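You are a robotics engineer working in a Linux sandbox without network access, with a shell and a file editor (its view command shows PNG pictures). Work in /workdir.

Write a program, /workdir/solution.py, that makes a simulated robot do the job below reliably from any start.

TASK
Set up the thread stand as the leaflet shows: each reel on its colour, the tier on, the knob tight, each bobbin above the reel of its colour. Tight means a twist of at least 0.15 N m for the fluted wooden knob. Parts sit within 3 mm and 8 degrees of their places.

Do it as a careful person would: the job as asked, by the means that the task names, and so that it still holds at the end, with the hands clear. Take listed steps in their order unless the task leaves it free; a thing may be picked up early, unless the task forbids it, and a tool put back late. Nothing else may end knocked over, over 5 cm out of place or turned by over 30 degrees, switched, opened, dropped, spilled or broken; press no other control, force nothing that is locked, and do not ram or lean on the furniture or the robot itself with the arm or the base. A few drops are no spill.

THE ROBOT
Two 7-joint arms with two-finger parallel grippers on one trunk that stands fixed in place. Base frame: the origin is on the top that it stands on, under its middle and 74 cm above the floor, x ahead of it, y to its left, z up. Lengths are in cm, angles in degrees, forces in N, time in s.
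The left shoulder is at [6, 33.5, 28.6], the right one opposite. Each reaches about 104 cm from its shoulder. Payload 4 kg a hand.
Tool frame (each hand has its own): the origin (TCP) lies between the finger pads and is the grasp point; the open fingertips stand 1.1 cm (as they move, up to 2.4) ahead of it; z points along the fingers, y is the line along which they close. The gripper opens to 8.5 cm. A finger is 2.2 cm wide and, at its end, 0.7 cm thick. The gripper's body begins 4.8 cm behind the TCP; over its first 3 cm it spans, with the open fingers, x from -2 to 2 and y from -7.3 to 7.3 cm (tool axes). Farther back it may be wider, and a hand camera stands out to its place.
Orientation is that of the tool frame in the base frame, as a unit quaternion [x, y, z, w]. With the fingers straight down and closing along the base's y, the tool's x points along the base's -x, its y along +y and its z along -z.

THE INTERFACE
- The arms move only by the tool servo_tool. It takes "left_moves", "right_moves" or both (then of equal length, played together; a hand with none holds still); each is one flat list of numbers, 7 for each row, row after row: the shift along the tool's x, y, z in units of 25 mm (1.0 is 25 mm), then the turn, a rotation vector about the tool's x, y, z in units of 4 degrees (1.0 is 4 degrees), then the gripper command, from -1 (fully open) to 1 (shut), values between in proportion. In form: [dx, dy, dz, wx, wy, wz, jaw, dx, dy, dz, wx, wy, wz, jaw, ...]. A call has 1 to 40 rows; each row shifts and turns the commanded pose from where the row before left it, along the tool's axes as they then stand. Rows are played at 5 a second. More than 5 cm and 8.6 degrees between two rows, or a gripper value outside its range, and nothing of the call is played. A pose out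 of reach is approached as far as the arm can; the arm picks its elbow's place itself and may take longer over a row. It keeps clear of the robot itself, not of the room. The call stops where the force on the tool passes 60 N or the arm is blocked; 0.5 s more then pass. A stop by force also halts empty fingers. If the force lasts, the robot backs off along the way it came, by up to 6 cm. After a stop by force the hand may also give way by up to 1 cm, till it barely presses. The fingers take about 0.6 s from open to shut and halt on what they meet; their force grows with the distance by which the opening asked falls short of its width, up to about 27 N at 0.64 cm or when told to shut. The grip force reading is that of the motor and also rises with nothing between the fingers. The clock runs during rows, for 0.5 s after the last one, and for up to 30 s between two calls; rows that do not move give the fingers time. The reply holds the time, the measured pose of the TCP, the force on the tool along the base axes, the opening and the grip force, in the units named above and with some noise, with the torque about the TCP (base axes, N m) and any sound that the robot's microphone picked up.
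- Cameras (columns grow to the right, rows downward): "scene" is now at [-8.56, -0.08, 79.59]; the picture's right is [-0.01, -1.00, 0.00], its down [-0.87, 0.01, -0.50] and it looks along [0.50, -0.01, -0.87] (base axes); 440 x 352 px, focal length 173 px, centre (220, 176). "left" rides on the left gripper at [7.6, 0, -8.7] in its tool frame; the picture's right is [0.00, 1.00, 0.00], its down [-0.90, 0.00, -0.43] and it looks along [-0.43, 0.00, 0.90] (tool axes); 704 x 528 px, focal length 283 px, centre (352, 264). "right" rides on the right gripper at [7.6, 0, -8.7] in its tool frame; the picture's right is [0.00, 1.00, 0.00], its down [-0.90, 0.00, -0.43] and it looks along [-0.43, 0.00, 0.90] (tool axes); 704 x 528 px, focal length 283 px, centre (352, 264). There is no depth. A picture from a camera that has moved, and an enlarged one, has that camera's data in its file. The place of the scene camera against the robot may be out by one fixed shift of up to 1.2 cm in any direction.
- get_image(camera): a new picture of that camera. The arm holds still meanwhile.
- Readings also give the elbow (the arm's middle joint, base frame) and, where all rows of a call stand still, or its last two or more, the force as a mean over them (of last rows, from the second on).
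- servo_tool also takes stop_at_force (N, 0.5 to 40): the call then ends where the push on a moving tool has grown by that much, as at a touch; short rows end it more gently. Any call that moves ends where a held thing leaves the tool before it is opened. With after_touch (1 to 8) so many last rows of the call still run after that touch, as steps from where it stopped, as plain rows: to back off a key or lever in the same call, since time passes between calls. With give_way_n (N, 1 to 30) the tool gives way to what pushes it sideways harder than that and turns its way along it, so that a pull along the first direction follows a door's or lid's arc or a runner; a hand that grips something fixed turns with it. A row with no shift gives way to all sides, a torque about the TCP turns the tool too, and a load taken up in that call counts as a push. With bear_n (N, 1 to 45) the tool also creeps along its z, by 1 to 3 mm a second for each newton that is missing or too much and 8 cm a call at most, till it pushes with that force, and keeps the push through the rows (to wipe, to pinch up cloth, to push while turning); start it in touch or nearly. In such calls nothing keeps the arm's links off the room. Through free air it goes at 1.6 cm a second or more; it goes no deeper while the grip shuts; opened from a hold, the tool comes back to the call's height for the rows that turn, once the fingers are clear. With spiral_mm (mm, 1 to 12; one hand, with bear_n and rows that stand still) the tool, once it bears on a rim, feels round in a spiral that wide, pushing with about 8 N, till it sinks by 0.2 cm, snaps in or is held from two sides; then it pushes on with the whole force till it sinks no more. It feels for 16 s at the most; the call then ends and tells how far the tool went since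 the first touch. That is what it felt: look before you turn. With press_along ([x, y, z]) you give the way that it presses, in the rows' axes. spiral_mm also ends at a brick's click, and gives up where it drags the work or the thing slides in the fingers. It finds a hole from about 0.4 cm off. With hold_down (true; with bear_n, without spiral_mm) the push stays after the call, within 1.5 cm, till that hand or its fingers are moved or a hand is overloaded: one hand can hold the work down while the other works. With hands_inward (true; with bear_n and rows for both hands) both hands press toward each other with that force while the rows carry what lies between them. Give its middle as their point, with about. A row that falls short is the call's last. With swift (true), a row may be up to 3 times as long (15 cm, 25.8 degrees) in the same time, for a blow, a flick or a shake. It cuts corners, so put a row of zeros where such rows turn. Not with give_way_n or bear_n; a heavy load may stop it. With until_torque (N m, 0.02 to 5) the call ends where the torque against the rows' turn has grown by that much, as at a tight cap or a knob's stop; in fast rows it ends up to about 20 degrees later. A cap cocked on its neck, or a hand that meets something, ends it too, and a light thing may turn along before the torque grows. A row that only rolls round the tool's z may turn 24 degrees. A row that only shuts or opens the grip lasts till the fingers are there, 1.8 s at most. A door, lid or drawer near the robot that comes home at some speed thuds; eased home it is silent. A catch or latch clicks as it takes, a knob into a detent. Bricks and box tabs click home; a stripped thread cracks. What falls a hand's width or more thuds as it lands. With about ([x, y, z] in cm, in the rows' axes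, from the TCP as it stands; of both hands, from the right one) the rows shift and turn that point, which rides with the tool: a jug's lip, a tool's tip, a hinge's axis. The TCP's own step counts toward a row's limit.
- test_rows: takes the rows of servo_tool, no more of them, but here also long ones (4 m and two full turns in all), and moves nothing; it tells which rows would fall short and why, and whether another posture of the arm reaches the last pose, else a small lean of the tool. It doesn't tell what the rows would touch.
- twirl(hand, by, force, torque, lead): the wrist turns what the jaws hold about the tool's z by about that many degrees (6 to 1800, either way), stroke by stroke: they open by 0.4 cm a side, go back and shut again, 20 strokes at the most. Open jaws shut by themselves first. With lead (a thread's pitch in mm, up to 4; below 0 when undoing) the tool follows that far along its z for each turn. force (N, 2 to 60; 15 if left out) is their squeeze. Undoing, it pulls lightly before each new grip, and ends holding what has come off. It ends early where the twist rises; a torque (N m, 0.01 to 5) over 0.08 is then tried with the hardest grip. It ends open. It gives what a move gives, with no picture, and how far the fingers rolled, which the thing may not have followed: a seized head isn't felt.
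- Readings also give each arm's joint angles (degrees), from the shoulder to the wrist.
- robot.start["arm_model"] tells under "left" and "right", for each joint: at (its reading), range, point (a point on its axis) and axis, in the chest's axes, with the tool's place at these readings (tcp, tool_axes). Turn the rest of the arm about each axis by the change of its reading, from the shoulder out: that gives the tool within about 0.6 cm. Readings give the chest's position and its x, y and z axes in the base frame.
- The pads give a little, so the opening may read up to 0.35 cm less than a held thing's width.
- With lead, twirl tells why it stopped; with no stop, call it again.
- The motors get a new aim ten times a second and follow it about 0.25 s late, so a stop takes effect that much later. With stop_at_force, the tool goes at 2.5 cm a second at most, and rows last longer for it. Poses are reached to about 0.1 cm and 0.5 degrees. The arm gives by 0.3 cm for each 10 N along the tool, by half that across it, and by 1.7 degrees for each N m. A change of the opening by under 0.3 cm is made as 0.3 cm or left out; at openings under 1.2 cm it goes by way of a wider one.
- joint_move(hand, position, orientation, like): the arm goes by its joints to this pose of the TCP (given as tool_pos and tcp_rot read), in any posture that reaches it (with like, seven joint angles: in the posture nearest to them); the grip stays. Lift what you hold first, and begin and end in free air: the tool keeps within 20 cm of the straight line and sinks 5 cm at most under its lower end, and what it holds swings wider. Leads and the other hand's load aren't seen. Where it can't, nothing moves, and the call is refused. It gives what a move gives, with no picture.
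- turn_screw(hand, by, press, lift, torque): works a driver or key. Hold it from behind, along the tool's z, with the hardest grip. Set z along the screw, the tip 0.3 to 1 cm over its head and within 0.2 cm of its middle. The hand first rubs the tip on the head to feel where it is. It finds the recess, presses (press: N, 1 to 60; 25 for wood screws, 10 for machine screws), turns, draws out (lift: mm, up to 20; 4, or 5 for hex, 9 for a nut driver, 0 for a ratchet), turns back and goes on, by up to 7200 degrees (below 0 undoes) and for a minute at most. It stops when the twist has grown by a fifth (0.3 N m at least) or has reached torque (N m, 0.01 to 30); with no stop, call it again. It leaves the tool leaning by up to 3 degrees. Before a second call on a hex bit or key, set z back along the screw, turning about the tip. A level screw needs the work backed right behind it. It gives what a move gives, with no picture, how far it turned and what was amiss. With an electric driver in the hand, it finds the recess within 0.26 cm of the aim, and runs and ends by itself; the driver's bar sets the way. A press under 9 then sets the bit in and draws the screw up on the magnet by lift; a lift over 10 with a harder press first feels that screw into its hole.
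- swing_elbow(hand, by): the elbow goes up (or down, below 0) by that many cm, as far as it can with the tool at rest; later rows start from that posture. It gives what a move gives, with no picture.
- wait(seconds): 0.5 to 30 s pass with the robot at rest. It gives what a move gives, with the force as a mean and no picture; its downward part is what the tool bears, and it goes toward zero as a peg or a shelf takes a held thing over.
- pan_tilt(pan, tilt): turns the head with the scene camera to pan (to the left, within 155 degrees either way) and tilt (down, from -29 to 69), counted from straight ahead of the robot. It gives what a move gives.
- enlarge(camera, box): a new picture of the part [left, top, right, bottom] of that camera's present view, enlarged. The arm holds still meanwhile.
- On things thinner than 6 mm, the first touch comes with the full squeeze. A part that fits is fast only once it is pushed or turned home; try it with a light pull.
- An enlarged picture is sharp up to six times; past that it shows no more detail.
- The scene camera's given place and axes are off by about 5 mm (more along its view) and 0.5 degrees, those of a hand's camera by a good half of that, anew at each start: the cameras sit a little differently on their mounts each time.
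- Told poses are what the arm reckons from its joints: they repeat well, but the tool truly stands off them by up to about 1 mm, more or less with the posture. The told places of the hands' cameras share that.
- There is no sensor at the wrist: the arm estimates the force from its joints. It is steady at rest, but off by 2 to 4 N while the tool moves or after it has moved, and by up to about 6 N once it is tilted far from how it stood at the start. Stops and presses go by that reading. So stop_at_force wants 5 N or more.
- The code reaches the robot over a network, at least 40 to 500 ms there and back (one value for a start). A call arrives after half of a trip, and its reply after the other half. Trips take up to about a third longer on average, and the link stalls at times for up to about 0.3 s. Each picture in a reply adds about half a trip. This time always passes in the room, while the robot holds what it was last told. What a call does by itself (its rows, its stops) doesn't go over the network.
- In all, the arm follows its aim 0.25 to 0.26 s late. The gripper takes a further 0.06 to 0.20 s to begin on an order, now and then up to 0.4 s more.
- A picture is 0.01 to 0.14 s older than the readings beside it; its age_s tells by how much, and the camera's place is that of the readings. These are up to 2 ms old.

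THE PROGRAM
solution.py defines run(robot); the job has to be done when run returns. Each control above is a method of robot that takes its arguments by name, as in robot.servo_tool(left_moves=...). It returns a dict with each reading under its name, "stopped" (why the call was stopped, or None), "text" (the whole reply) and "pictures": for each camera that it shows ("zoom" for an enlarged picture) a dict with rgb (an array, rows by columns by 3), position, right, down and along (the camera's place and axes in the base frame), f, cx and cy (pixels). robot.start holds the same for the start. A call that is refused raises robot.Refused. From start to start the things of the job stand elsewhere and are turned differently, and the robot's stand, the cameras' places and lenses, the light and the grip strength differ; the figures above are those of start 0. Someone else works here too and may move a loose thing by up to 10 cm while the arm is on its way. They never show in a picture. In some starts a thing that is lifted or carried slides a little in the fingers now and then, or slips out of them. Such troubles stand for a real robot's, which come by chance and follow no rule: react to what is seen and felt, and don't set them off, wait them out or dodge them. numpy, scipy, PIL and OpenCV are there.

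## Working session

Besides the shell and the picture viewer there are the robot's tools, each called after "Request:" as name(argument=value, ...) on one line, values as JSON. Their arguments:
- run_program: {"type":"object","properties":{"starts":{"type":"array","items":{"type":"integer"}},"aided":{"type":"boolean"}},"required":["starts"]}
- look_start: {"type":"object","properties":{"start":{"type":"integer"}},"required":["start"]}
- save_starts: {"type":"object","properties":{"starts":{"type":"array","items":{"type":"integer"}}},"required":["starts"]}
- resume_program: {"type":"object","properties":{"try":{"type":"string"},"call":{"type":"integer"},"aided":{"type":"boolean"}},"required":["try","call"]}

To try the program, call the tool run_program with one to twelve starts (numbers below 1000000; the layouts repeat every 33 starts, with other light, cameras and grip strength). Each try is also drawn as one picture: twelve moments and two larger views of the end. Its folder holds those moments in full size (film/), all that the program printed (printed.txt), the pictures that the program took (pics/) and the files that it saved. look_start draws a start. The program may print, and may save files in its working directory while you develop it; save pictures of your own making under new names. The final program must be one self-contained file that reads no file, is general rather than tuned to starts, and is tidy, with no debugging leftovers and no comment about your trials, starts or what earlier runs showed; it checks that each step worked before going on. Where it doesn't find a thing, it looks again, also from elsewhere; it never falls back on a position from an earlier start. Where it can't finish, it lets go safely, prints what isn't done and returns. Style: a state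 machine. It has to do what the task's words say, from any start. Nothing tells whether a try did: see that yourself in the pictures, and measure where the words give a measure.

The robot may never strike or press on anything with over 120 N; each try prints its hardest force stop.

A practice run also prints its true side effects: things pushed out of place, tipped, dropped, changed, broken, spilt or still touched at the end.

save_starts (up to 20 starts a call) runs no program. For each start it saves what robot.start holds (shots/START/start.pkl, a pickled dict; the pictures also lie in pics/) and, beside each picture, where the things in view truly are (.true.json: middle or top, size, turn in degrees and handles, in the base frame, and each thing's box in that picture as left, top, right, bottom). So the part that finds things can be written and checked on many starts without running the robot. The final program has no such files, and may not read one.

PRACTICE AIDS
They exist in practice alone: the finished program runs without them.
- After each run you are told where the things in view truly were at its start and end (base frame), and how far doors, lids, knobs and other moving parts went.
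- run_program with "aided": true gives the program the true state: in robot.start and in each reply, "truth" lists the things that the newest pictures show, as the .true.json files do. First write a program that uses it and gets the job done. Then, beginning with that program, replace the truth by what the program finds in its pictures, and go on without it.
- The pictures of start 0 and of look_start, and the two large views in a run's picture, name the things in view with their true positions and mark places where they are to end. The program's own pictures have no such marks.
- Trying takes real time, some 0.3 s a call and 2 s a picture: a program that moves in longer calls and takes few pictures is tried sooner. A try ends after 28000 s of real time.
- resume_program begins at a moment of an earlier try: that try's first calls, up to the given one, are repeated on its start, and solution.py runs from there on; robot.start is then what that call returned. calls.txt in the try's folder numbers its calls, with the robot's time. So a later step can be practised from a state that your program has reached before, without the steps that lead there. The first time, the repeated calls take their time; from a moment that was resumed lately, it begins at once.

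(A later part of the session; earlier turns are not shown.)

```bash
cd /workdir && cat src/50_arm.py
```

```text
# ------------------------------------------------------------------ the arms

PARKING = {'left': Pose((41, 62, 37), frame(39)), 'right': Pose((41, -62, 37), frame(-39))}
ELBOW_UP = [-39, 19, 0, 72, 0, 89, 0]
TOUCH_FORCE = 7.
TALLEST_LOOSE = MAT_TOP + 2 * REEL.top


class Trouble(Exception):
    """A step did not go as it should."""


def jaw_for(opening):
    return float(np.clip(1 - 2 * opening / FULL_OPENING, -1, 1))


class Arm:
    """One arm with its hand and camera. It keeps track of the pose that it was last told."""

    def __init__(self, robot, side):
        self.robot, self.side = robot, side
        self.reply = robot.start
        self.told = self.tool
        self.camera = self.tool.inverse() @ View(robot.start['pictures'][side]).told
        self.lens = View(robot.start['pictures'][side])
        self.mount, self.gain = Pose(), 1.
        self.jaw = -1.
        self.parked = False
        self.load = self.held = None
        self.missed_goals = []

    def reading(self, name):
        return np.array(self.reply[f'{self.side}_{name}'], float)

    @property
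    def tool(self):
        return Pose(self.reading('tool_pos'), Rotation.from_quat(self.reading('tcp_rot')).as_matrix())

    @property
    def opening(self):
        return float(self.reading('gripper_width'))

    @property
    def joints(self):
        """The joint angles, with those that turn about a link counted the same way round for both arms."""
        return self.reading('joint angles') * (1 if self.side == 'left' else (-1) ** np.arange(1, 8))

    def azimuth(self, point):
        return bearing(point - SHOULDERS[self.side])

    def call(self, control, **arguments):
        """Calls a control that moves the arm by itself."""
        self.reply = getattr(self.robot, control)(hand=self.side, **arguments)
        self.told, self.parked = self.tool, False

    def play(self, poses, **options):
        """Goes through the poses, a row each. Tells whether it was stopped."""
        self.parked = False
        for begin in range(0, len(poses), 40):
            rows, travelled = [], 0.
            for pose in poses[begin:begin + 40]:
                step = self.told.inverse() @ pose
                rows += [*step.p / 2.5, *Rotation.from_matrix(step.R).as_rotvec(degrees=True) / 4, self.jaw]
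                self.told, travelled = pose, travelled + np.linalg.norm(step.p)
            self.reply = self.robot.servo_tool(**{f'{self.side}_moves': [float(x) for x in rows]}, **options)
            if self.reply['stopped']:
                self.told = self.tool
                return True
            trust = 1. if options.get('bear_n') or self.told.gap(self.tool)[0] > .6 else min(.3 + travelled / 60, .8)
            self.told = blend(self.told, self.tool, trust)
        return False

    def move(self, goal, step=2., **options):
        """Goes straight to the goal. Tells whether it was stopped."""
        return self.play(line(self.told, goal, step), **options)

    def follow(self, route):
        """Goes along a route in stages, and keeps the elbow up. Tells whether it was stopped or fell short."""
        while route:
            stage = [route[0], *itertools.takewhile(lambda pose: pose.gap(route[0])[1] < 30, route[1:16])]
            if self.play(line(self.told, stage[0], 4.8, 8.3) + stage[1:]) or not self.is_at(stage[-1], 1., 4):
                return True
            route = route[len(stage):]
            if self.swivel() > 20:
                self.call('swing_elbow', by=float(posture(self.side, self.tool)[1][2] - self.reading('elbow')[2] + 1))
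        return False

    def is_at(self, goal, distance, angle=3):
        return bool(np.all(np.less(self.tool.gap(goal), (distance, angle))))

    def swivel(self):
        """How far the elbow has swung from its raised place."""
        shoulder = SHOULDERS[self.side]
        wrist, raised, _ = posture(self.side, self.tool)
        return between(*(np.cross(wrist - shoulder, elbow - shoulder) for elbow in (raised, self.reading('elbow'))))

    def wound_up(self):
        """Whether the joints have got into a posture from which they can't follow a route."""
        joints = self.joints
        turns = abs(joints[::2] + [self.azimuth(self.tool.p), 0, 0, 0])
        return joints[1] < 0 or joints[5] < -30 or (turns > [100, 120, 140, 168]).any()

    def settle(self, goal, tolerance=.06, tries=4):
        """Goes to a goal nearby, and corrects what the joints' friction leaves."""
        for _ in range(tries):
            self.move(goal, 1.)
            if np.linalg.norm(self.tool.p - goal.p) < tolerance:
                break

    def set_opening(self, opening):
        self.jaw = jaw_for(opening)
        self.play([self.told] * 2)

    def roll(self, angle, step=7.5, **options):
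        """Turns the tool about its own z."""
        shares = np.linspace(0, 1, int(abs(angle) / step) + 2)[1:]
        return self.play([self.told @ Pose(R=turn(UP, share * angle)) for share in shares], **options)

    def holds(self):
        return self.load is not None and self.opening > .5

    def check_hold(self):
        if not self.holds():
            raise Trouble(f'the {self.load.name} has slipped out of the fingers')

    def let_go(self, gap):
        self.set_opening(max(self.opening, grip_width(self.load.shape, self.held.axis[1])) + 2 * gap)
        self.load = None

    def load_points(self):
        return None if self.load is None else self.held.apply(self.load.shape.body)

    def unfold(self):
        """From whatever posture it starts in, to the parking place with the elbow up."""
        goal = PARKING[self.side]
        self.move(Pose((*self.tool.p[:2], goal.p[2] + 1), self.tool.R), 4.)
        self.call('joint_move', position=goal.p.tolist(), like=ELBOW_UP,
                  orientation=Rotation.from_matrix(goal.R).as_quat().tolist())
        self.parked = True

    def look(self, points=None):
        """A view that just takes in these points, or the camera's whole view."""
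        if points is None:
            return View(self.robot.get_image(camera=self.side)['pictures'][self.side], self.mount, self.gain)
        lens = self.lens
        lens.camera = self.tool @ self.camera @ self.mount
        uv = np.clip(lens.project(points), 0, lens.size)
        size = lens.size * np.clip((np.ptp(uv, axis=0) / lens.size).max(), 1 / 6, 1)
        corner = np.clip((uv.min(0) + uv.max(0) - size) / 2, 0, lens.size - size)
        reply = self.robot.enlarge(camera=self.side, box=[int(round(x)) for x in (*corner, *(corner + size))])
        return View(reply['pictures']['zoom'], self.mount, self.gain)

    def unhidden(self, view, load=True):
        """The view without what the fingers and their load cover."""
        covers = finger_bodies(self.tool, self.opening)
        if load and self.load is not None:
            covers += bodies(self.load.shape, self.tool @ self.held)
        return view.behind(covers)


def blend(a, b, share):
    turning = Rotation.from_matrix(a.R.T @ b.R).as_rotvec()
    return Pose(a.p + share * (b.p - a.p), a.R @ Rotation.from_rotvec(share * turning).as_matrix())


def line(start, goal, step, turn_step=6.):
    distance, angle = start.gap(goal)
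    count = int(np.ceil(max(distance / step, angle / turn_step, 1)))
    return [blend(start, goal, (i + 1) / count) for i in range(count)]


def sweep(arm, start, goal, step, bow=None):
    """Poses from start to goal that don't wind up the wrist.

    They lie on a line or, with bow, on an arc about the shoulder whose middle is drawn in by that much.
    """
    shoulder = SHOULDERS[arm.side]

    def coordinates(pose):
        azimuth, (heading, tilt, roll) = arm.azimuth(pose.p), frame_angles(pose.R)
        return np.array([*pose.p, np.linalg.norm((pose.p - shoulder)[:2]), azimuth,
                         azimuth + wrap(heading - azimuth), tilt, roll])

    a, b = coordinates(start), coordinates(goal)
    _, _, rise, out, swept = abs(b - a)[:5]
    way = goal.p - start.p if bow is None else [rise, out + np.pi * abs(bow), np.radians(swept) * max(a[3], b[3])]
    count = int(np.ceil(max(np.linalg.norm(way) / step, np.abs(b[5:] - a[5:]).sum() / 7.5, 1)))
    poses = []
    for share in np.arange(1, count + 1) / count:
        x, y, z, reach, azimuth, *angles = a + share * (b - a)
        if bow is not None:
            x, y, _ = shoulder + (reach - bow * np.sin(np.pi * share)) * towards(azimuth)
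        poses.append(Pose((x, y, z), frame(*angles)))
    return poses


class Space:
    """Tells where an arm, with what it carries, can be and how it gets there."""

    def __init__(self, arm, scene, without=()):
        self.arm = arm
        other_hand = [(pose.p, pose.p + 36 * UP, 11) for side, pose in PARKING.items() if side != arm.side]
        self.obstacles = Obstacles(scene.floor, scene.mat, scene.leaflet, scene.cylinders(without) + other_hand)

    def strain(self, tool):
        return posture(self.arm.side, tool)[2]

    def effort(self, tool):
        """The cost of a pose by its strain, and by the goals like it that the arm has missed."""
        gaps = [goal.gap(tool) for goal in self.arm.missed_goals]
        return strain_cost(self.strain(tool)) + sum(3 for distance, angle in gaps if distance < 12 and angle < 20)

    def clearance(self, tool, opening, load=None, floor=0.):
        """The least room round the hand, the arm and the load's points (tool frame)."""
        spheres = hand_spheres(round(opening, 1))
        if load is not None:
            spheres = np.vstack([spheres, np.column_stack([load, np.zeros(len(load))])])
        spheres = np.column_stack([tool.apply(spheres[:, :3]), spheres[:, 3]])
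        wrist, elbow, _ = posture(self.arm.side, tool)
        links = arm_points(self.arm.side, wrist, elbow)
        return min(self.obstacles.clearance(spheres, floor), self.obstacles.to_leaflet(links).min() - LINK_RADIUS)

    def route(self, start, goal, opening, load=None, step=3.5):
        """Poses that go up, across and down at the lowest height that is clear, or None."""
        room = min(self.clearance(start, opening, load), self.clearance(goal, opening, load))
        strain = max(self.strain(start), self.strain(goal), 1.) + .06

        def clear(poses, needed, floor=0.):
            poses = [pose for begin in range(4) for pose in poses[begin::4]]
            return all(self.strain(pose) <= strain and self.clearance(pose, opening, load, floor) >= needed
                       for pose in poses)

        needs = (min(room - .05, 1.),) if start.gap(goal)[0] < 3 else (1.2, TALLEST_LOOSE)
        if clear(sweep(self.arm, start, goal, 1.), *needs):
            return sweep(self.arm, start, goal, step)
        low, high = sorted([start.p[2], goal.p[2]])
        heights, slants = sorted([high, *np.arange(low + 1.5, 44, 1.5)]), ((99, 99), (6, 99), (99, 6))
        for bows, z, rises in itertools.product(((None, 0), (10, 20, -10)), heights, slants):
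            over_start, over_goal = (pose.shifted(np.clip(z - pose.p[2], 0, most) * UP)
                                     for pose, most in zip((start, goal), rises))
            for bow in bows if clear([over_start, over_goal], 1.2, TALLEST_LOOSE) else ():
                legs = [(start, over_start, None), (over_start, over_goal, bow), (over_goal, goal, None)]
                up, across, down = (sweep(self.arm, a, b, 1.2, bow) for a, b, bow in legs)
                if clear(across, 1.2, TALLEST_LOOSE) and clear(up + down, min(room, 0) - .1):
                    return [pose for a, b, bow in legs for pose in sweep(self.arm, a, b, step, bow) + [b]]
        return None
```

```bash
cd /workdir && cat src/00_head.py src/10_geometry.py src/40_body.py src/45_scene.py
```

```text
"""Sets up the thread stand: reels, tier, knob and bobbins, in the leaflet's order.

Lengths are in cm, angles in degrees, places in the robot's base frame.
"""
import collections
import copy
import enum
import functools
import itertools
from dataclasses import dataclass, field

import cv2
import numpy as np
from scipy.spatial.transform import Rotation
# ------------------------------------------------------------------ geometry

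UP = np.array([0., 0., 1.])


def first(entry):
    return entry[0]


def unit(v):
    return v / (np.linalg.norm(v, axis=-1, keepdims=True) + 1e-12)


def wrap(angle, period=360.):
    return (angle + period / 2) % period - period / 2


def bearing(v):
    return float(np.degrees(np.arctan2(v[1], v[0])))


def between(a, b):
    """The angle between two directions."""
    return float(np.degrees(np.arccos(np.clip(unit(a) @ unit(b), -1, 1))))


def towards(azimuth, lean=90.):
    """The direction that leans from straight up to that azimuth."""
    a, t = np.radians([azimuth, lean])
    return np.array([np.cos(a) * np.sin(t), np.sin(a) * np.sin(t), np.cos(t)])


def turn(axis, angle):
    return Rotation.from_rotvec(np.radians(angle) * unit(np.asarray(axis, float))).as_matrix()


def swing(a, b):
    """The shortest turn that takes direction a to direction b."""
    axis = np.cross(a, b)
    return turn(axis if np.linalg.norm(axis) > 1e-6 else [1, 0, 0], between(a, b))


def frame(heading, tilt=0., roll=0.):
    """Tool axes: fingers down and the camera on the heading's side; a tilt lifts the camera."""
    return Rotation.from_euler('ZYX', [heading, -tilt, 180 + roll], degrees=True).as_matrix()


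def frame_angles(R):
    heading, pitch, roll = Rotation.from_matrix(R).as_euler('ZYX', degrees=True)
    return np.array([heading, -pitch, wrap(roll - 180)])


def grid(xs, ys=(0.,), zs=(0.,)):
    return np.array(np.meshgrid(xs, ys, zs, indexing='ij'), float).reshape(3, -1).T


def span(reach, step):
    count = int(np.ceil(reach / step))
    return np.arange(-count, count + 1) * step


class Pose:
    def __init__(self, p=(0, 0, 0), R=np.eye(3)):
        self.p = np.array(p, float)
        self.R = R

    def __matmul__(self, other):
        return Pose(self.apply(other.p), self.R @ other.R)

    def apply(self, points):
        return np.asarray(points, float) @ self.R.T + self.p

    def local(self, points):
        return (np.asarray(points, float) - self.p) @ self.R

    def inverse(self):
        return Pose(-self.p @ self.R, self.R.T)

    def shifted(self, shift):
        return Pose(self.p + shift, self.R)

    def turned(self, R):
        return Pose(self.p, R @ self.R)

    def gap(self, other):
        """Distance and angle to another pose."""
        angle = Rotation.from_matrix(self.R.T @ other.R).magnitude()
        return np.linalg.norm(other.p - self.p), np.degrees(angle)

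    @property
    def axis(self):
        return self.R[:, 2]

    @property
    def yaw(self):
        return bearing(self.R[:, 0])

    @property
    def lean(self):
        return between(self.axis, UP)
# ---------------------------------------------------------- the robot's body

SHOULDERS = {'left': np.array([6, 33.5, 28.6]), 'right': np.array([6, -33.5, 28.6])}
UPPER_ARM, FOREARM, WRIST_TO_TCP, LINK_RADIUS = 42.07, 31.4, 30.95, 5.5
FULL_OPENING, PAD_HALF_WIDTH = 8.5, 1.1


def tip_length(opening):
    """How far the fingertips stand ahead of the TCP."""
    return 2.42 - .0235 * (opening - 1.2) ** 2


def finger_boxes(opening):
    """Boxes (low corner, high corner) that make up the finger on the tool's +y side."""
    y, tip = opening / 2, tip_length(opening)
    return [((-1.1, y, tip - 3.8), (1.1, y + .68, tip)),
            ((-1.1, y + .68, tip - 3.8), (1.1, y + 1.25, tip - .6)),
            ((-1.35, y, tip - 5.6), (1.35, y + 3.1, tip - 3.8)),
            ((-2., max(y - 1.5, 0), -8.), (2., max(y + 3.1, 6.4), tip - 5.4))]


def finger_bodies(tool, opening):
    """The fingers and the palm as convex bodies, a little larger than they are."""
    boxes = finger_boxes(opening) + [((-3., 0., -8.), (3., 4., -4.8))]
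    return [tool.apply(grid(*zip(np.array(low) - .08, np.array(high) + .08)) * [1, side, 1])
            for low, high in boxes for side in (-1, 1)]


def box_surface(low, high, spacing):
    points = grid(*(np.linspace(a, b, int(np.ceil((b - a) / spacing)) + 1) for a, b in zip(low, high)))
    return points[(np.isclose(points, low) | np.isclose(points, high)).sum(1) > 1]


@functools.lru_cache(maxsize=None)
def hand_spheres(opening):
    """The hand up to the wrist as rows of x, y, z and radius, in the tool frame."""
    finger = np.vstack([box_surface(low, high, spacing)
                        for (low, high), spacing in zip(finger_boxes(opening), (.45, .55, .8, 1.3))])
    housings = np.vstack([box_surface((-5.3, -1.5, -11.5), (-3.2, 1.5, -8), 1.5),
                          box_surface((6.4, -1.3, -11.3), (9.7, 1.3, -8), 1.5),
                          box_surface((3.7, -4.6, -17), (8, 4.6, -13), 2.4),
                          box_surface((-3, -3.7, -9), (3, 3.7, -5), 2.)])
    fingers = np.vstack([finger, finger * [1, -1, 1]])
    barrel = [(0, 0, -b, 4.3 if b < 24 else 5.2) for b in np.arange(10, 32, 2.6)]
    return np.vstack([np.column_stack([fingers, np.where(fingers[:, 2] > -1.6, 0, .2)]),
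                      np.column_stack([housings, np.full(len(housings), .4)]), barrel])


def posture(side, tool):
    """The wrist, the raised elbow and the strain, which is 1 at the edge of easy reach."""
    shoulder, wrist = SHOULDERS[side], tool.p - WRIST_TO_TCP * tool.axis
    length, line = np.linalg.norm(wrist - shoulder), unit(wrist - shoulder)
    across = unit(np.cross(UP, line))
    along = min((UPPER_ARM ** 2 - FOREARM ** 2 + length ** 2) / (2 * length), UPPER_ARM)
    elbow = shoulder + along * line + np.sqrt(UPPER_ARM ** 2 - along ** 2) * np.cross(line, across)
    forearm = unit(wrist - elbow)
    hinge, bend = unit(np.cross(forearm, tool.axis)), between(forearm, tool.axis)
    if bend < 25 and hinge @ across < 0:
        hinge = -hinge
    twist, roll = between(across, hinge), between(hinge, -tool.R[:, 1])
    reach = np.linalg.norm((wrist - shoulder)[:2])
    slope = between(line, UP) - between(line, elbow - shoulder)
    strain = max((length - 50) / 22, (45 - reach) / 23, (35 - slope) / 27, (bend - 62) / 48, (62 - bend) / 62,
                 twist / 105, roll / 135)
    return wrist, elbow, strain


def strain_cost(strain):
    return np.inf if strain > 1.06 else 3 * max(strain - .7, 0) + 40 * max(strain - .97, 0)


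def arm_points(side, wrist, elbow):
    """Points along the arm's links; the elbow may swing to either side, which lowers them."""
    shoulder, share = SHOULDERS[side], np.linspace(0, 1, 8)[:, None]
    elbows = [shoulder + turn(wrist - shoulder, angle) @ (elbow - shoulder) for angle in (-35, 35)]
    return np.vstack([end + share * (e - end) for e in elbows for end in (wrist, (shoulder + e) / 2)])
# ----------------------------------------------------------------- the scene

COLOURS = ('green', 'yellow', 'orange', 'red', 'black', 'pink', 'purple', 'blue')


@dataclass(eq=False)
class Part:
    """A part of the kit. While its pose is None it is in a hand or has to be looked for."""
    shape: Shape
    colour: str = ''
    pose: Pose = None
    fitted: bool = False
    last_place: np.ndarray = None
    regrips: int = 0
    failed_grips: list = field(default_factory=list)
    decoys: list = field(default_factory=list)

    @property
    def name(self):
        return f'{self.colour} {self.shape.name}'.strip()

    def lose(self, place):
        self.pose, self.fitted, self.last_place = None, False, place


class Obstacles:
    """Distances to the table, the mat, the leaflet and a set of cylinders, less a margin for each."""

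    def __init__(self, floor, mat, leaflet, cylinders):
        self.floor, self.mat, self.leaflet = floor, mat, leaflet
        ends = np.array([(a, b) for a, b, _ in cylinders])
        self.centres, self.axes = ends.mean(1), unit(ends[:, 1] - ends[:, 0])
        self.halves = np.linalg.norm(ends[:, 1] - ends[:, 0], axis=1) / 2
        self.radii = np.array([radius for _, _, radius in cylinders])

    def to_ground(self, points):
        distance = points[:, 2] - self.floor
        if self.mat is not None:
            local = self.mat.local(points)
            over = np.column_stack([abs(local[:, :2]) - MAT_HALF - .2, local[:, 2] - MAT_TOP])
            distance = np.minimum(distance, np.linalg.norm(np.maximum(over, 0), axis=1) + np.minimum(over.max(1), 0))
        return distance - .1

    def to_things(self, points):
        along = points @ self.axes.T - (self.centres * self.axes).sum(1)
        squared = (points ** 2).sum(1)[:, None] - 2 * points @ self.centres.T + (self.centres ** 2).sum(1)
        out, up = np.sqrt(np.maximum(squared - along ** 2, 0)) - self.radii, abs(along) - self.halves
        distance = np.hypot(np.maximum(out, 0), np.maximum(up, 0)) + np.minimum(np.maximum(out, up), 0)
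        return np.minimum(distance.min(1) - .12, self.to_leaflet(points))

    def to_leaflet(self, points):
        if self.leaflet is None:
            return points[:, 2] - self.floor
        x, y, z = (self.leaflet.local(points) - on_sheet(0, 0)).T
        faces = np.array([abs(x) - SHEET_HALF, z * SHEET_SLOPE[1] - y * SHEET_SLOPE[2], -y,
                          z - SHEET_LENGTH * SHEET_SLOPE[2], y - 22])
        beside = np.hypot(np.maximum(faces[0], 0), np.maximum(faces[1:].max(0), 0)) + np.minimum(faces.max(0), 0)
        return beside - .3 - .03 * np.clip(z, 0, 26)

    def clearance(self, spheres, floor=0.):
        points = spheres[:, :3]
        distance = np.minimum(np.minimum(self.to_ground(points), points[:, 2] - floor), self.to_things(points))
        return float((distance - spheres[:, 3]).min())


class Scene:
    """What is known of the table top. Below floor, nothing is known to be free."""

    def __init__(self):
        self.floor = 28.
        self.mat = self.leaflet = self.base = None
        self.patches = []
        self.tier, self.knob = Part(TIER), Part(KNOB)
        self.reels = [Part(REEL, colour) for colour in COLOURS]
        self.bobbins = [Part(BOBBIN, colour) for colour in COLOURS]
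        self.parts = self.reels + [self.tier, self.knob] + self.bobbins

    def loose(self):
        return [part for part in self.parts if part.pose is not None and not part.fitted]

    def levels(self, point, margin=0.):
        """The heights of what a thing may rest on within that margin of the point, the likeliest first."""
        discs = [(self.pose_of(self.tier), TIER.radius, TIER_DISC), (self.base, BASE.radius, BASE_TOP)]
        surfaces = [(np.linalg.norm((point - pose.p)[:2]) - radius, pose.p[2] + top)
                    for pose, radius, top in discs if pose is not None]
        surfaces += [((abs(self.mat.local(point)[:2]) - MAT_HALF).max(), MAT_TOP), (-np.inf, 0.)]
        return [height for outside, height in sorted(surfaces, key=lambda surface: surface[0] > 0) if outside <= margin]

    def depth_in_mat(self, points):
        return float((np.append(MAT_HALF, MAT_TOP) - abs(self.mat.local(points))).min(1).max())

    def seat(self, part):
        """Where the part belongs, in the base's frame."""
        if part.shape is TIER:
            return Pose((0, 0, SHOULDER))
        if part.shape is KNOB:
            return Pose((0, 0, SHOULDER + HUB_TOP - KNOB.bottom))
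        index = self.patches.index(part.colour)
        if part.shape is REEL:
            return Pose(PEGS[index] + (BASE_TOP - REEL.bottom) * UP)
        return Pose(PINS[index] + (SHOULDER + TIER_DISC - BOBBIN.bottom) * UP)

    def on_seat(self, part, pose):
        return (self.base @ self.seat(part)).gap(pose)[0] < .25 and abs(wrap(pose.lean, 180)) < 8

    def pose_of(self, part):
        return self.base @ self.seat(part) if part.fitted else part.pose

    def stand_shape(self):
        """The stand as it is by now, in the base's frame, with the edges of its upper level."""
        shape = Shape('stand', BASE.radius, 0., STUD_TOP, .4)
        shape.include(BASE, np.zeros(3), edges=not self.tier.fitted)
        for part in self.parts:
            if part.fitted:
                at = self.seat(part).p
                shape.include(part.shape, at, edges=part is self.tier)
                if part.shape is (BOBBIN if self.tier.fitted else REEL):
                    shape.ring(part.shape.radius, at[2] + part.shape.top, at)
        return shape

    def cylinders(self, without=()):
        def stack(pose, *layers, at=np.zeros(3)):
            return [(pose.apply(at + low * UP), pose.apply(at + high * UP), radius) for radius, low, high in layers]

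        found = stack(Pose(), (8, 0, 70))
        for shoulder in SHOULDERS.values():
            found += stack(Pose(shoulder * [1, 1, 0]), (7, 0, 20))
        if self.mat is not None:
            found += stack(self.mat, (.45, 0, 1.1), at=MAT_PEG)
        if self.base is not None:
            found += stack(self.base, (BASE.radius, 0, BASE_TOP), (1.6, BASE_TOP, SHOULDER),
                           (.85, SHOULDER, SPIGOT_TOP), (.3, SPIGOT_TOP, STUD_TOP))
            for peg in PEGS:
                found += stack(self.base, (.3, BASE_TOP, PEG_TOP), at=peg)
        for part in self.parts:
            pose, shape = self.pose_of(part), part.shape
            if pose is None or part in without:
                continue
            if shape is TIER:
                found += stack(pose, (TIER.radius, 0, TIER_DISC), (HUB_RADIUS, TIER_DISC, HUB_TOP))
                for pin in PINS:
                    found += stack(pose, (.25, TIER_DISC, PIN_TOP), at=pin)
            else:
                found += stack(pose, (shape.radius, shape.bottom, shape.top))
        return found
```

```bash
cd /workdir && cat src/70_job.py
```

```text
# ------------------------------------------------------------------- the job

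State = enum.Enum('State', 'SURVEY SWEEP NEXT SEARCH APPROACH GRASP CARRY SET_DOWN FIT VERIFY SCREW TIGHTEN '
                           'CHECK RECOVER GIVE_UP DONE')
MOST_VISITS, MOST_SETBACKS = 120, 12
KNOB_OPENING, KNOB_PITCH_MM = HANDLING[KNOB].width + 2 * FREE_GAP, 1.
TWIST, FIRM_TWIST = .25, .35


class Job:
    """The state machine. Each state is the method of its name and returns the next state."""

    def __init__(self, robot):
        self.robot, self.scene = robot, Scene()
        self.crew = Crew(robot, self.scene)
        self.arm = self.crew.arms[0]
        self.due = self.part = self.grip = self.goal = None
        self.to_seat, self.tight = True, False
        self.looks = self.misses = 0
        self.visits, self.setbacks = collections.Counter(), collections.Counter()

    def work(self):
        state = State.SURVEY
        while state is not State.DONE:
            self.visits[self.due] += 1
            if self.visits[self.due] > MOST_VISITS or self.setbacks[self.due] > MOST_SETBACKS:
                state = State.GIVE_UP
            try:
                state = getattr(self, state.name.lower())()
            except (Trouble, self.robot.Refused) as trouble:
                print(f'{state.name}: {trouble}')
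                self.setbacks[self.due] += 1
                state = State.DONE if state is State.GIVE_UP else State.RECOVER

    def planner(self, part=None, without=()):
        return Planner(self.scene, self.crew.arms, part or self.part, without)

    def survey(self):
        self.crew.survey()
        return State.SWEEP

    def sweep(self):
        """Looks over the mat and its surroundings for the small parts."""
        note(self.scene, [entry for spot in self.crew.tiles() for entry in self.crew.scan(spot)[1]])
        return State.NEXT

    def next(self):
        """Takes up the first step of the leaflet that is still open."""
        scene = self.scene
        if scene.knob.fitted and not self.tight:
            self.due = self.part = scene.knob
            return State.SCREW
        self.due = self.part = next((part for part in scene.parts if not part.fitted), None)
        self.to_seat, self.looks = True, 0
        if self.due is None:
            return State.CHECK
        return State.SEARCH if self.due.pose is None else State.APPROACH

    def search(self):
        """Looks for a missing part, first where it was last, and from another side in each round."""
        scene, part = self.scene, self.part
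        last = scene.base.p if part.last_place is None else part.last_place * [1, 1, 0]
        spots = sorted([scene.base.p, *self.crew.tiles()], key=lambda spot: np.linalg.norm(spot - last))
        heading, lean = ((None, 0), (60, 25), (-60, 25), (0, -20))[self.setbacks[self.due] % 4]
        for spot in [last] + spots:
            view, found = self.crew.scan(spot, heading, lean)
            note(scene, found + (spot_tier(view, spot, 14) if part is scene.tier else []))
            if part.pose is None and part is not scene.tier and np.linalg.norm(spot - scene.base.p) < 10:
                note(scene, spot_on_stand(scene, view, part))
            if part.pose is not None:
                return State.NEXT
        raise Trouble(f'the {part.name} is not to be seen')

    def approach(self):
        """Brings a hand over the part and looks closely. A neighbour that is in the way is moved first."""
        part = self.part
        _, grip = self.planner().grip(self.to_seat)
        if grip is None:
            return self.choose_blocker()
        self.arm, before = grip.arm, part.pose
        self.crew.travel(grip.arm, grip.hover, grip.opening)
        if not self.crew.inspect(grip.arm, part):
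            part.lose(before.p)
            part.decoys.append(before.p)
            return State.SEARCH
        if part.fitted:
            return State.NEXT
        self.looks += 1
        _, self.grip = self.planner().grip(self.to_seat, grip.arm)
        if self.grip is None:
            part.failed_grips.append((grip.arm.side, Pose(R=grip.tool.R)))
            return State.APPROACH
        if not grip.arm.is_at(self.grip.hover, 3, 20):
            if self.looks < 4:
                return State.APPROACH
            self.crew.travel(grip.arm, self.grip.hover, self.grip.opening)
        return State.GRASP

    def choose_blocker(self):
        def distance(other):
            return np.linalg.norm(other.pose.p - self.part.pose.p) - other.shape.radius

        for other in sorted(self.scene.loose(), key=distance):
            if other is not self.part and distance(other) < 9 and self.planner(without=[other]).grip()[1]:
                self.part, self.to_seat = other, False
                return State.APPROACH
        self.part.lose(self.part.pose.p)
        raise Trouble(f'no hand gets at the {self.part.name}')

    def grasp(self):
        arm, grip, part = self.arm, self.grip, self.part
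        part.failed_grips.append((arm.side, Pose(R=grip.tool.R)))
        arm.jaw = jaw_for(grip.opening)
        arm.settle(grip.hover, .12)
        if arm.move(grip.tool, .8, stop_at_force=TOUCH_FORCE) and not arm.is_at(grip.tool, .35):
            raise Trouble(f'the fingers met something on their way to the {part.name}')
        arm.set_opening(0.)
        held = squared_up(arm.tool.inverse() @ part.pose)
        width = grip_width(part.shape, held.axis[1])
        if not (.8 if abs(held.axis[1]) > .1 else width - .45) < arm.opening < width + .25:
            arm.set_opening(grip.opening)
            raise Trouble(f'the fingers did not close on the {part.name}')
        part.failed_grips.pop()
        arm.load, arm.held = part, held
        part.lose(part.pose.p)
        part.decoys.clear()
        self.misses = 0
        arm.move(arm.told.shifted(2.5 * UP), 1.25)
        return State.CARRY

    def carry(self):
        """Takes the part over its seat, or over a free place if it can't be fitted as it is held."""
        arm, part = self.arm, self.part
        self.crew.see_load(arm)
        planner = self.planner()
        self.goal = planner.seating(arm, arm.held)[1] if self.to_seat and self.misses < 3 else None
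        if self.goal is not None:
            self.crew.travel(arm, self.lookout())
            return State.FIT
        away = None if part is self.due else self.due.pose.p
        self.goal = planner.staging(arm, arm.held, part.last_place, away)[1]
        if self.goal is None:
            raise Trouble(f'there is no place for the {part.name}')
        self.crew.travel(arm, self.goal.shifted(LIFT * UP))
        return State.SET_DOWN

    def over_seat(self):
        return self.goal.shifted((HANDLING[self.part.shape].entry + .6) * UP)

    def lookout(self):
        """The pose from which the seat is measured; the tier is held aside, for it hides the stand."""
        aside = 7. * (self.part.shape is TIER) * towards(self.goal.yaw)
        return self.over_seat().shifted(.8 * UP - aside)

    def set_down(self):
        arm, part, scene = self.arm, self.part, self.scene
        held, place = arm.held, (self.goal @ arm.held).p
        self.crew.see_load(arm)
        note(scene, spot_parts(scene, arm.unhidden(arm.look(around(place, part.shape.radius + 5, 0))), place, 12))
        room = Space(arm, scene).obstacles.to_things(place[None])[0] - part.shape.radius
        if (np.linalg.norm(arm.held.p - held.p) > .25 or between(arm.held.axis, held.axis) > 5 or room < .4
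                or Space(arm, scene).clearance(self.goal, arm.opening + 2 * FREE_GAP) < -.1):
            return State.CARRY
        if arm.move(self.goal, .8, stop_at_force=TOUCH_FORCE) and not arm.is_at(self.goal, .5):
            raise Trouble(f'the {part.name} met something on its way down')
        arm.check_hold()
        part.pose = arm.tool @ arm.held
        part.regrips += 1
        arm.let_go(FREE_GAP)
        arm.move(arm.told.shifted(LIFT * UP), 1.5)
        if part.pose.lean < 40 or part.pose.lean > 140 and part.shape is not KNOB:
            part.pose = Pose((*part.pose.p[:2], MAT_TOP - part.shape.bottom), turn(UP, part.pose.yaw))
        return State.NEXT

    def fit(self):
        """Measures the part and its seat with the same camera, and lowers the part onto it."""
        arm, part, scene = self.arm, self.part, self.scene
        self.crew.see_load(arm)
        seat = (scene.base @ scene.seat(part)).p
        close = around(seat, 5, 0) if part.shape in (REEL, BOBBIN) else around(seat - 2 * UP, 7.5, 3)
        if not self.crew.measure_stand([arm.unhidden(arm.look()), arm.unhidden(arm.look(close))]):
            self.misses += 1
            self.crew.find_stand([arm])
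            raise Trouble('the stand was not where it had been')
        _, self.goal = self.planner().seating(arm, arm.held, arm.tool.yaw)
        if self.goal is None or not arm.is_at(self.lookout(), 2.5, 15):
            return State.CARRY
        arm.settle(self.over_seat())
        arm.check_hold()
        if not self.insert():
            self.misses += 1
            arm.move(Pose((*arm.told.p[:2], self.lookout().p[2]), arm.told.R), 1.)
            arm.move(self.lookout())
            return State.FIT if self.misses < 3 else State.CARRY
        arm.check_hold()
        arm.let_go(SEAT_GAP)
        part.fitted = True
        arm.move(arm.told.shifted(5 * UP), 1.)
        return State.VERIFY

    def insert(self):
        """Lowers the held part onto its seat till it touches. Tells whether it got there."""
        arm, shape = self.arm, self.part.shape
        arm.move(self.goal.shifted(-.1 * UP), .5, stop_at_force=TOUCH_FORCE)
        left = arm.tool.p[2] - self.goal.p[2]
        if shape is TIER and left > .3 and arm.holds():
            arm.play([arm.told] * 3, bear_n=10, spiral_mm=3, press_along=(arm.tool.R.T @ -UP).tolist())
            left = arm.tool.p[2] - self.goal.p[2]
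        return left < (HANDLING[KNOB].entry if shape is KNOB else .3)

    def verify(self):
        """Looks whether the part sits on its seat."""
        arm, part, crew = self.arm, self.part, self.crew
        seat = self.scene.pose_of(part).p
        view = arm.unhidden(arm.look(around(seat - 2 * UP, 7.5, 3) if part.shape in (TIER, KNOB) else around(seat, 4.5, 1)))
        seen = crew.measure_stand([view])
        if part.shape is KNOB:
            seen = crew.knob_rise(view) is not None
        elif part.shape is not TIER:
            seen = crew.shows_seated(view, part)
        if not seen:
            part.lose(seat)
            raise Trouble(f'the {part.name} does not sit on its seat')
        return State.NEXT

    def screw(self):
        """Runs the knob down its thread, stroke by stroke, till the twist rises."""
        scene, crew = self.scene, self.crew
        ways = self.planner().from_above()
        if not ways:
            raise Trouble('no hand gets at the knob')
        _, arm, tool = min(ways, key=first)
        self.arm, hold = arm, tool.p - scene.pose_of(scene.knob).p
        crew.travel(arm, tool.shifted(5 * UP), KNOB_OPENING)
        rise = crew.knob_rise(crew.see_stand(arm))
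        if rise is None:
            scene.knob.lose(scene.base.p)
            raise Trouble('the knob is not on the stud')
        tool = Pose(scene.pose_of(scene.knob).p + hold + rise * UP, tool.R)
        arm.settle(tool.shifted(3 * UP))
        if arm.move(tool, .8, stop_at_force=TOUCH_FORCE) and not arm.is_at(tool, .35):
            raise Trouble('the fingers met something on their way to the knob')
        wrist = arm.joints[-1]
        for _ in range(5):
            arm.call('twirl', by=1800, lead=KNOB_PITCH_MM, torque=TWIST)
            if arm.reply['stopped'] or 'stopped: the' in arm.reply['text']:
                break
        self.tight = 'rose to the torque' in arm.reply['text']
        arm.set_opening(KNOB_OPENING)
        arm.roll(wrist - arm.joints[-1])
        return State.TIGHTEN

    def tighten(self):
        """Gives the knob a last firm turn while pressing the stand down, and looks whether it is home."""
        arm, reached = self.arm, self.tight
        self.tight = False
        arm.roll(8)
        arm.set_opening(0.)
        reached |= arm.roll(40, 2., bear_n=8, until_torque=FIRM_TWIST)
        arm.set_opening(KNOB_OPENING)
        arm.move(arm.told.shifted(5 * UP), 1.)
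        rise = self.crew.knob_rise(self.crew.see_stand(arm))
        if rise is None or rise > .3 or not reached:
            raise Trouble('the knob is not tight yet')
        self.tight = True
        return State.NEXT

    def check(self):
        """Looks the finished stand over, from further sides if need be, and takes the hands away."""
        scene, crew = self.scene, self.crew
        unseen = scene.bobbins
        for heading, lean in (None, 0), (60, 12), (-60, 12):
            self.arm = crew.aim(crew.arms, scene.base.p + 9 * UP, 30, heading, lean)
            view = crew.see_stand(self.arm)
            unseen = [part for part in unseen if not crew.shows_seated(view, part)]
            if not unseen:
                for arm in crew.arms:
                    crew.park(arm)
                print('The thread stand is set up.')
                return State.DONE
        for part in unseen:
            part.lose(scene.pose_of(part).p)
        raise Trouble('not in place: ' + ', '.join(part.name for part in unseen))

    def recover(self):
        """Backs away upward; goes on with the part if the hand still has it."""
        arm = self.arm = self.crew.working
        if self.scene.mat is None:
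            return State.SURVEY
        if arm.load is not None and not arm.holds():
            arm.load.lose(arm.tool.p)
            arm.load = None
        if arm.load is None and self.due is self.scene.knob and self.due.fitted:
            arm.set_opening(KNOB_OPENING)
        if arm.tool.p[2] < 25:
            arm.move(arm.told.shifted(5 * UP), 1.)
        return State.NEXT if arm.load is None else State.CARRY

    def give_up(self):
        """Tells what is left undone, sets down what is held and takes the hands away."""
        undone = [f'fit the {part.name}' for part in self.scene.parts if not part.fitted]
        undone += [] if self.tight else ['tighten the knob']
        print('Not done:', ', '.join(undone) or 'the last look at the stand')
        arm = self.crew.working
        if arm.holds():
            goal = self.planner(arm.load).staging(arm, arm.held, arm.load.last_place)[1]
            if goal is not None and self.crew.route(arm, goal.shifted(LIFT * UP)):
                self.crew.travel(arm, goal.shifted(LIFT * UP))
            arm.move(Pose((*arm.told.p[:2], 1.), arm.told.R), .8, stop_at_force=TOUCH_FORCE)
            arm.let_go(FREE_GAP)
            arm.move(arm.told.shifted(LIFT * UP), 1.5)
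        for arm in self.crew.arms:
            self.crew.park(arm)
        return State.DONE


def run(robot):
    Job(robot).work()
```

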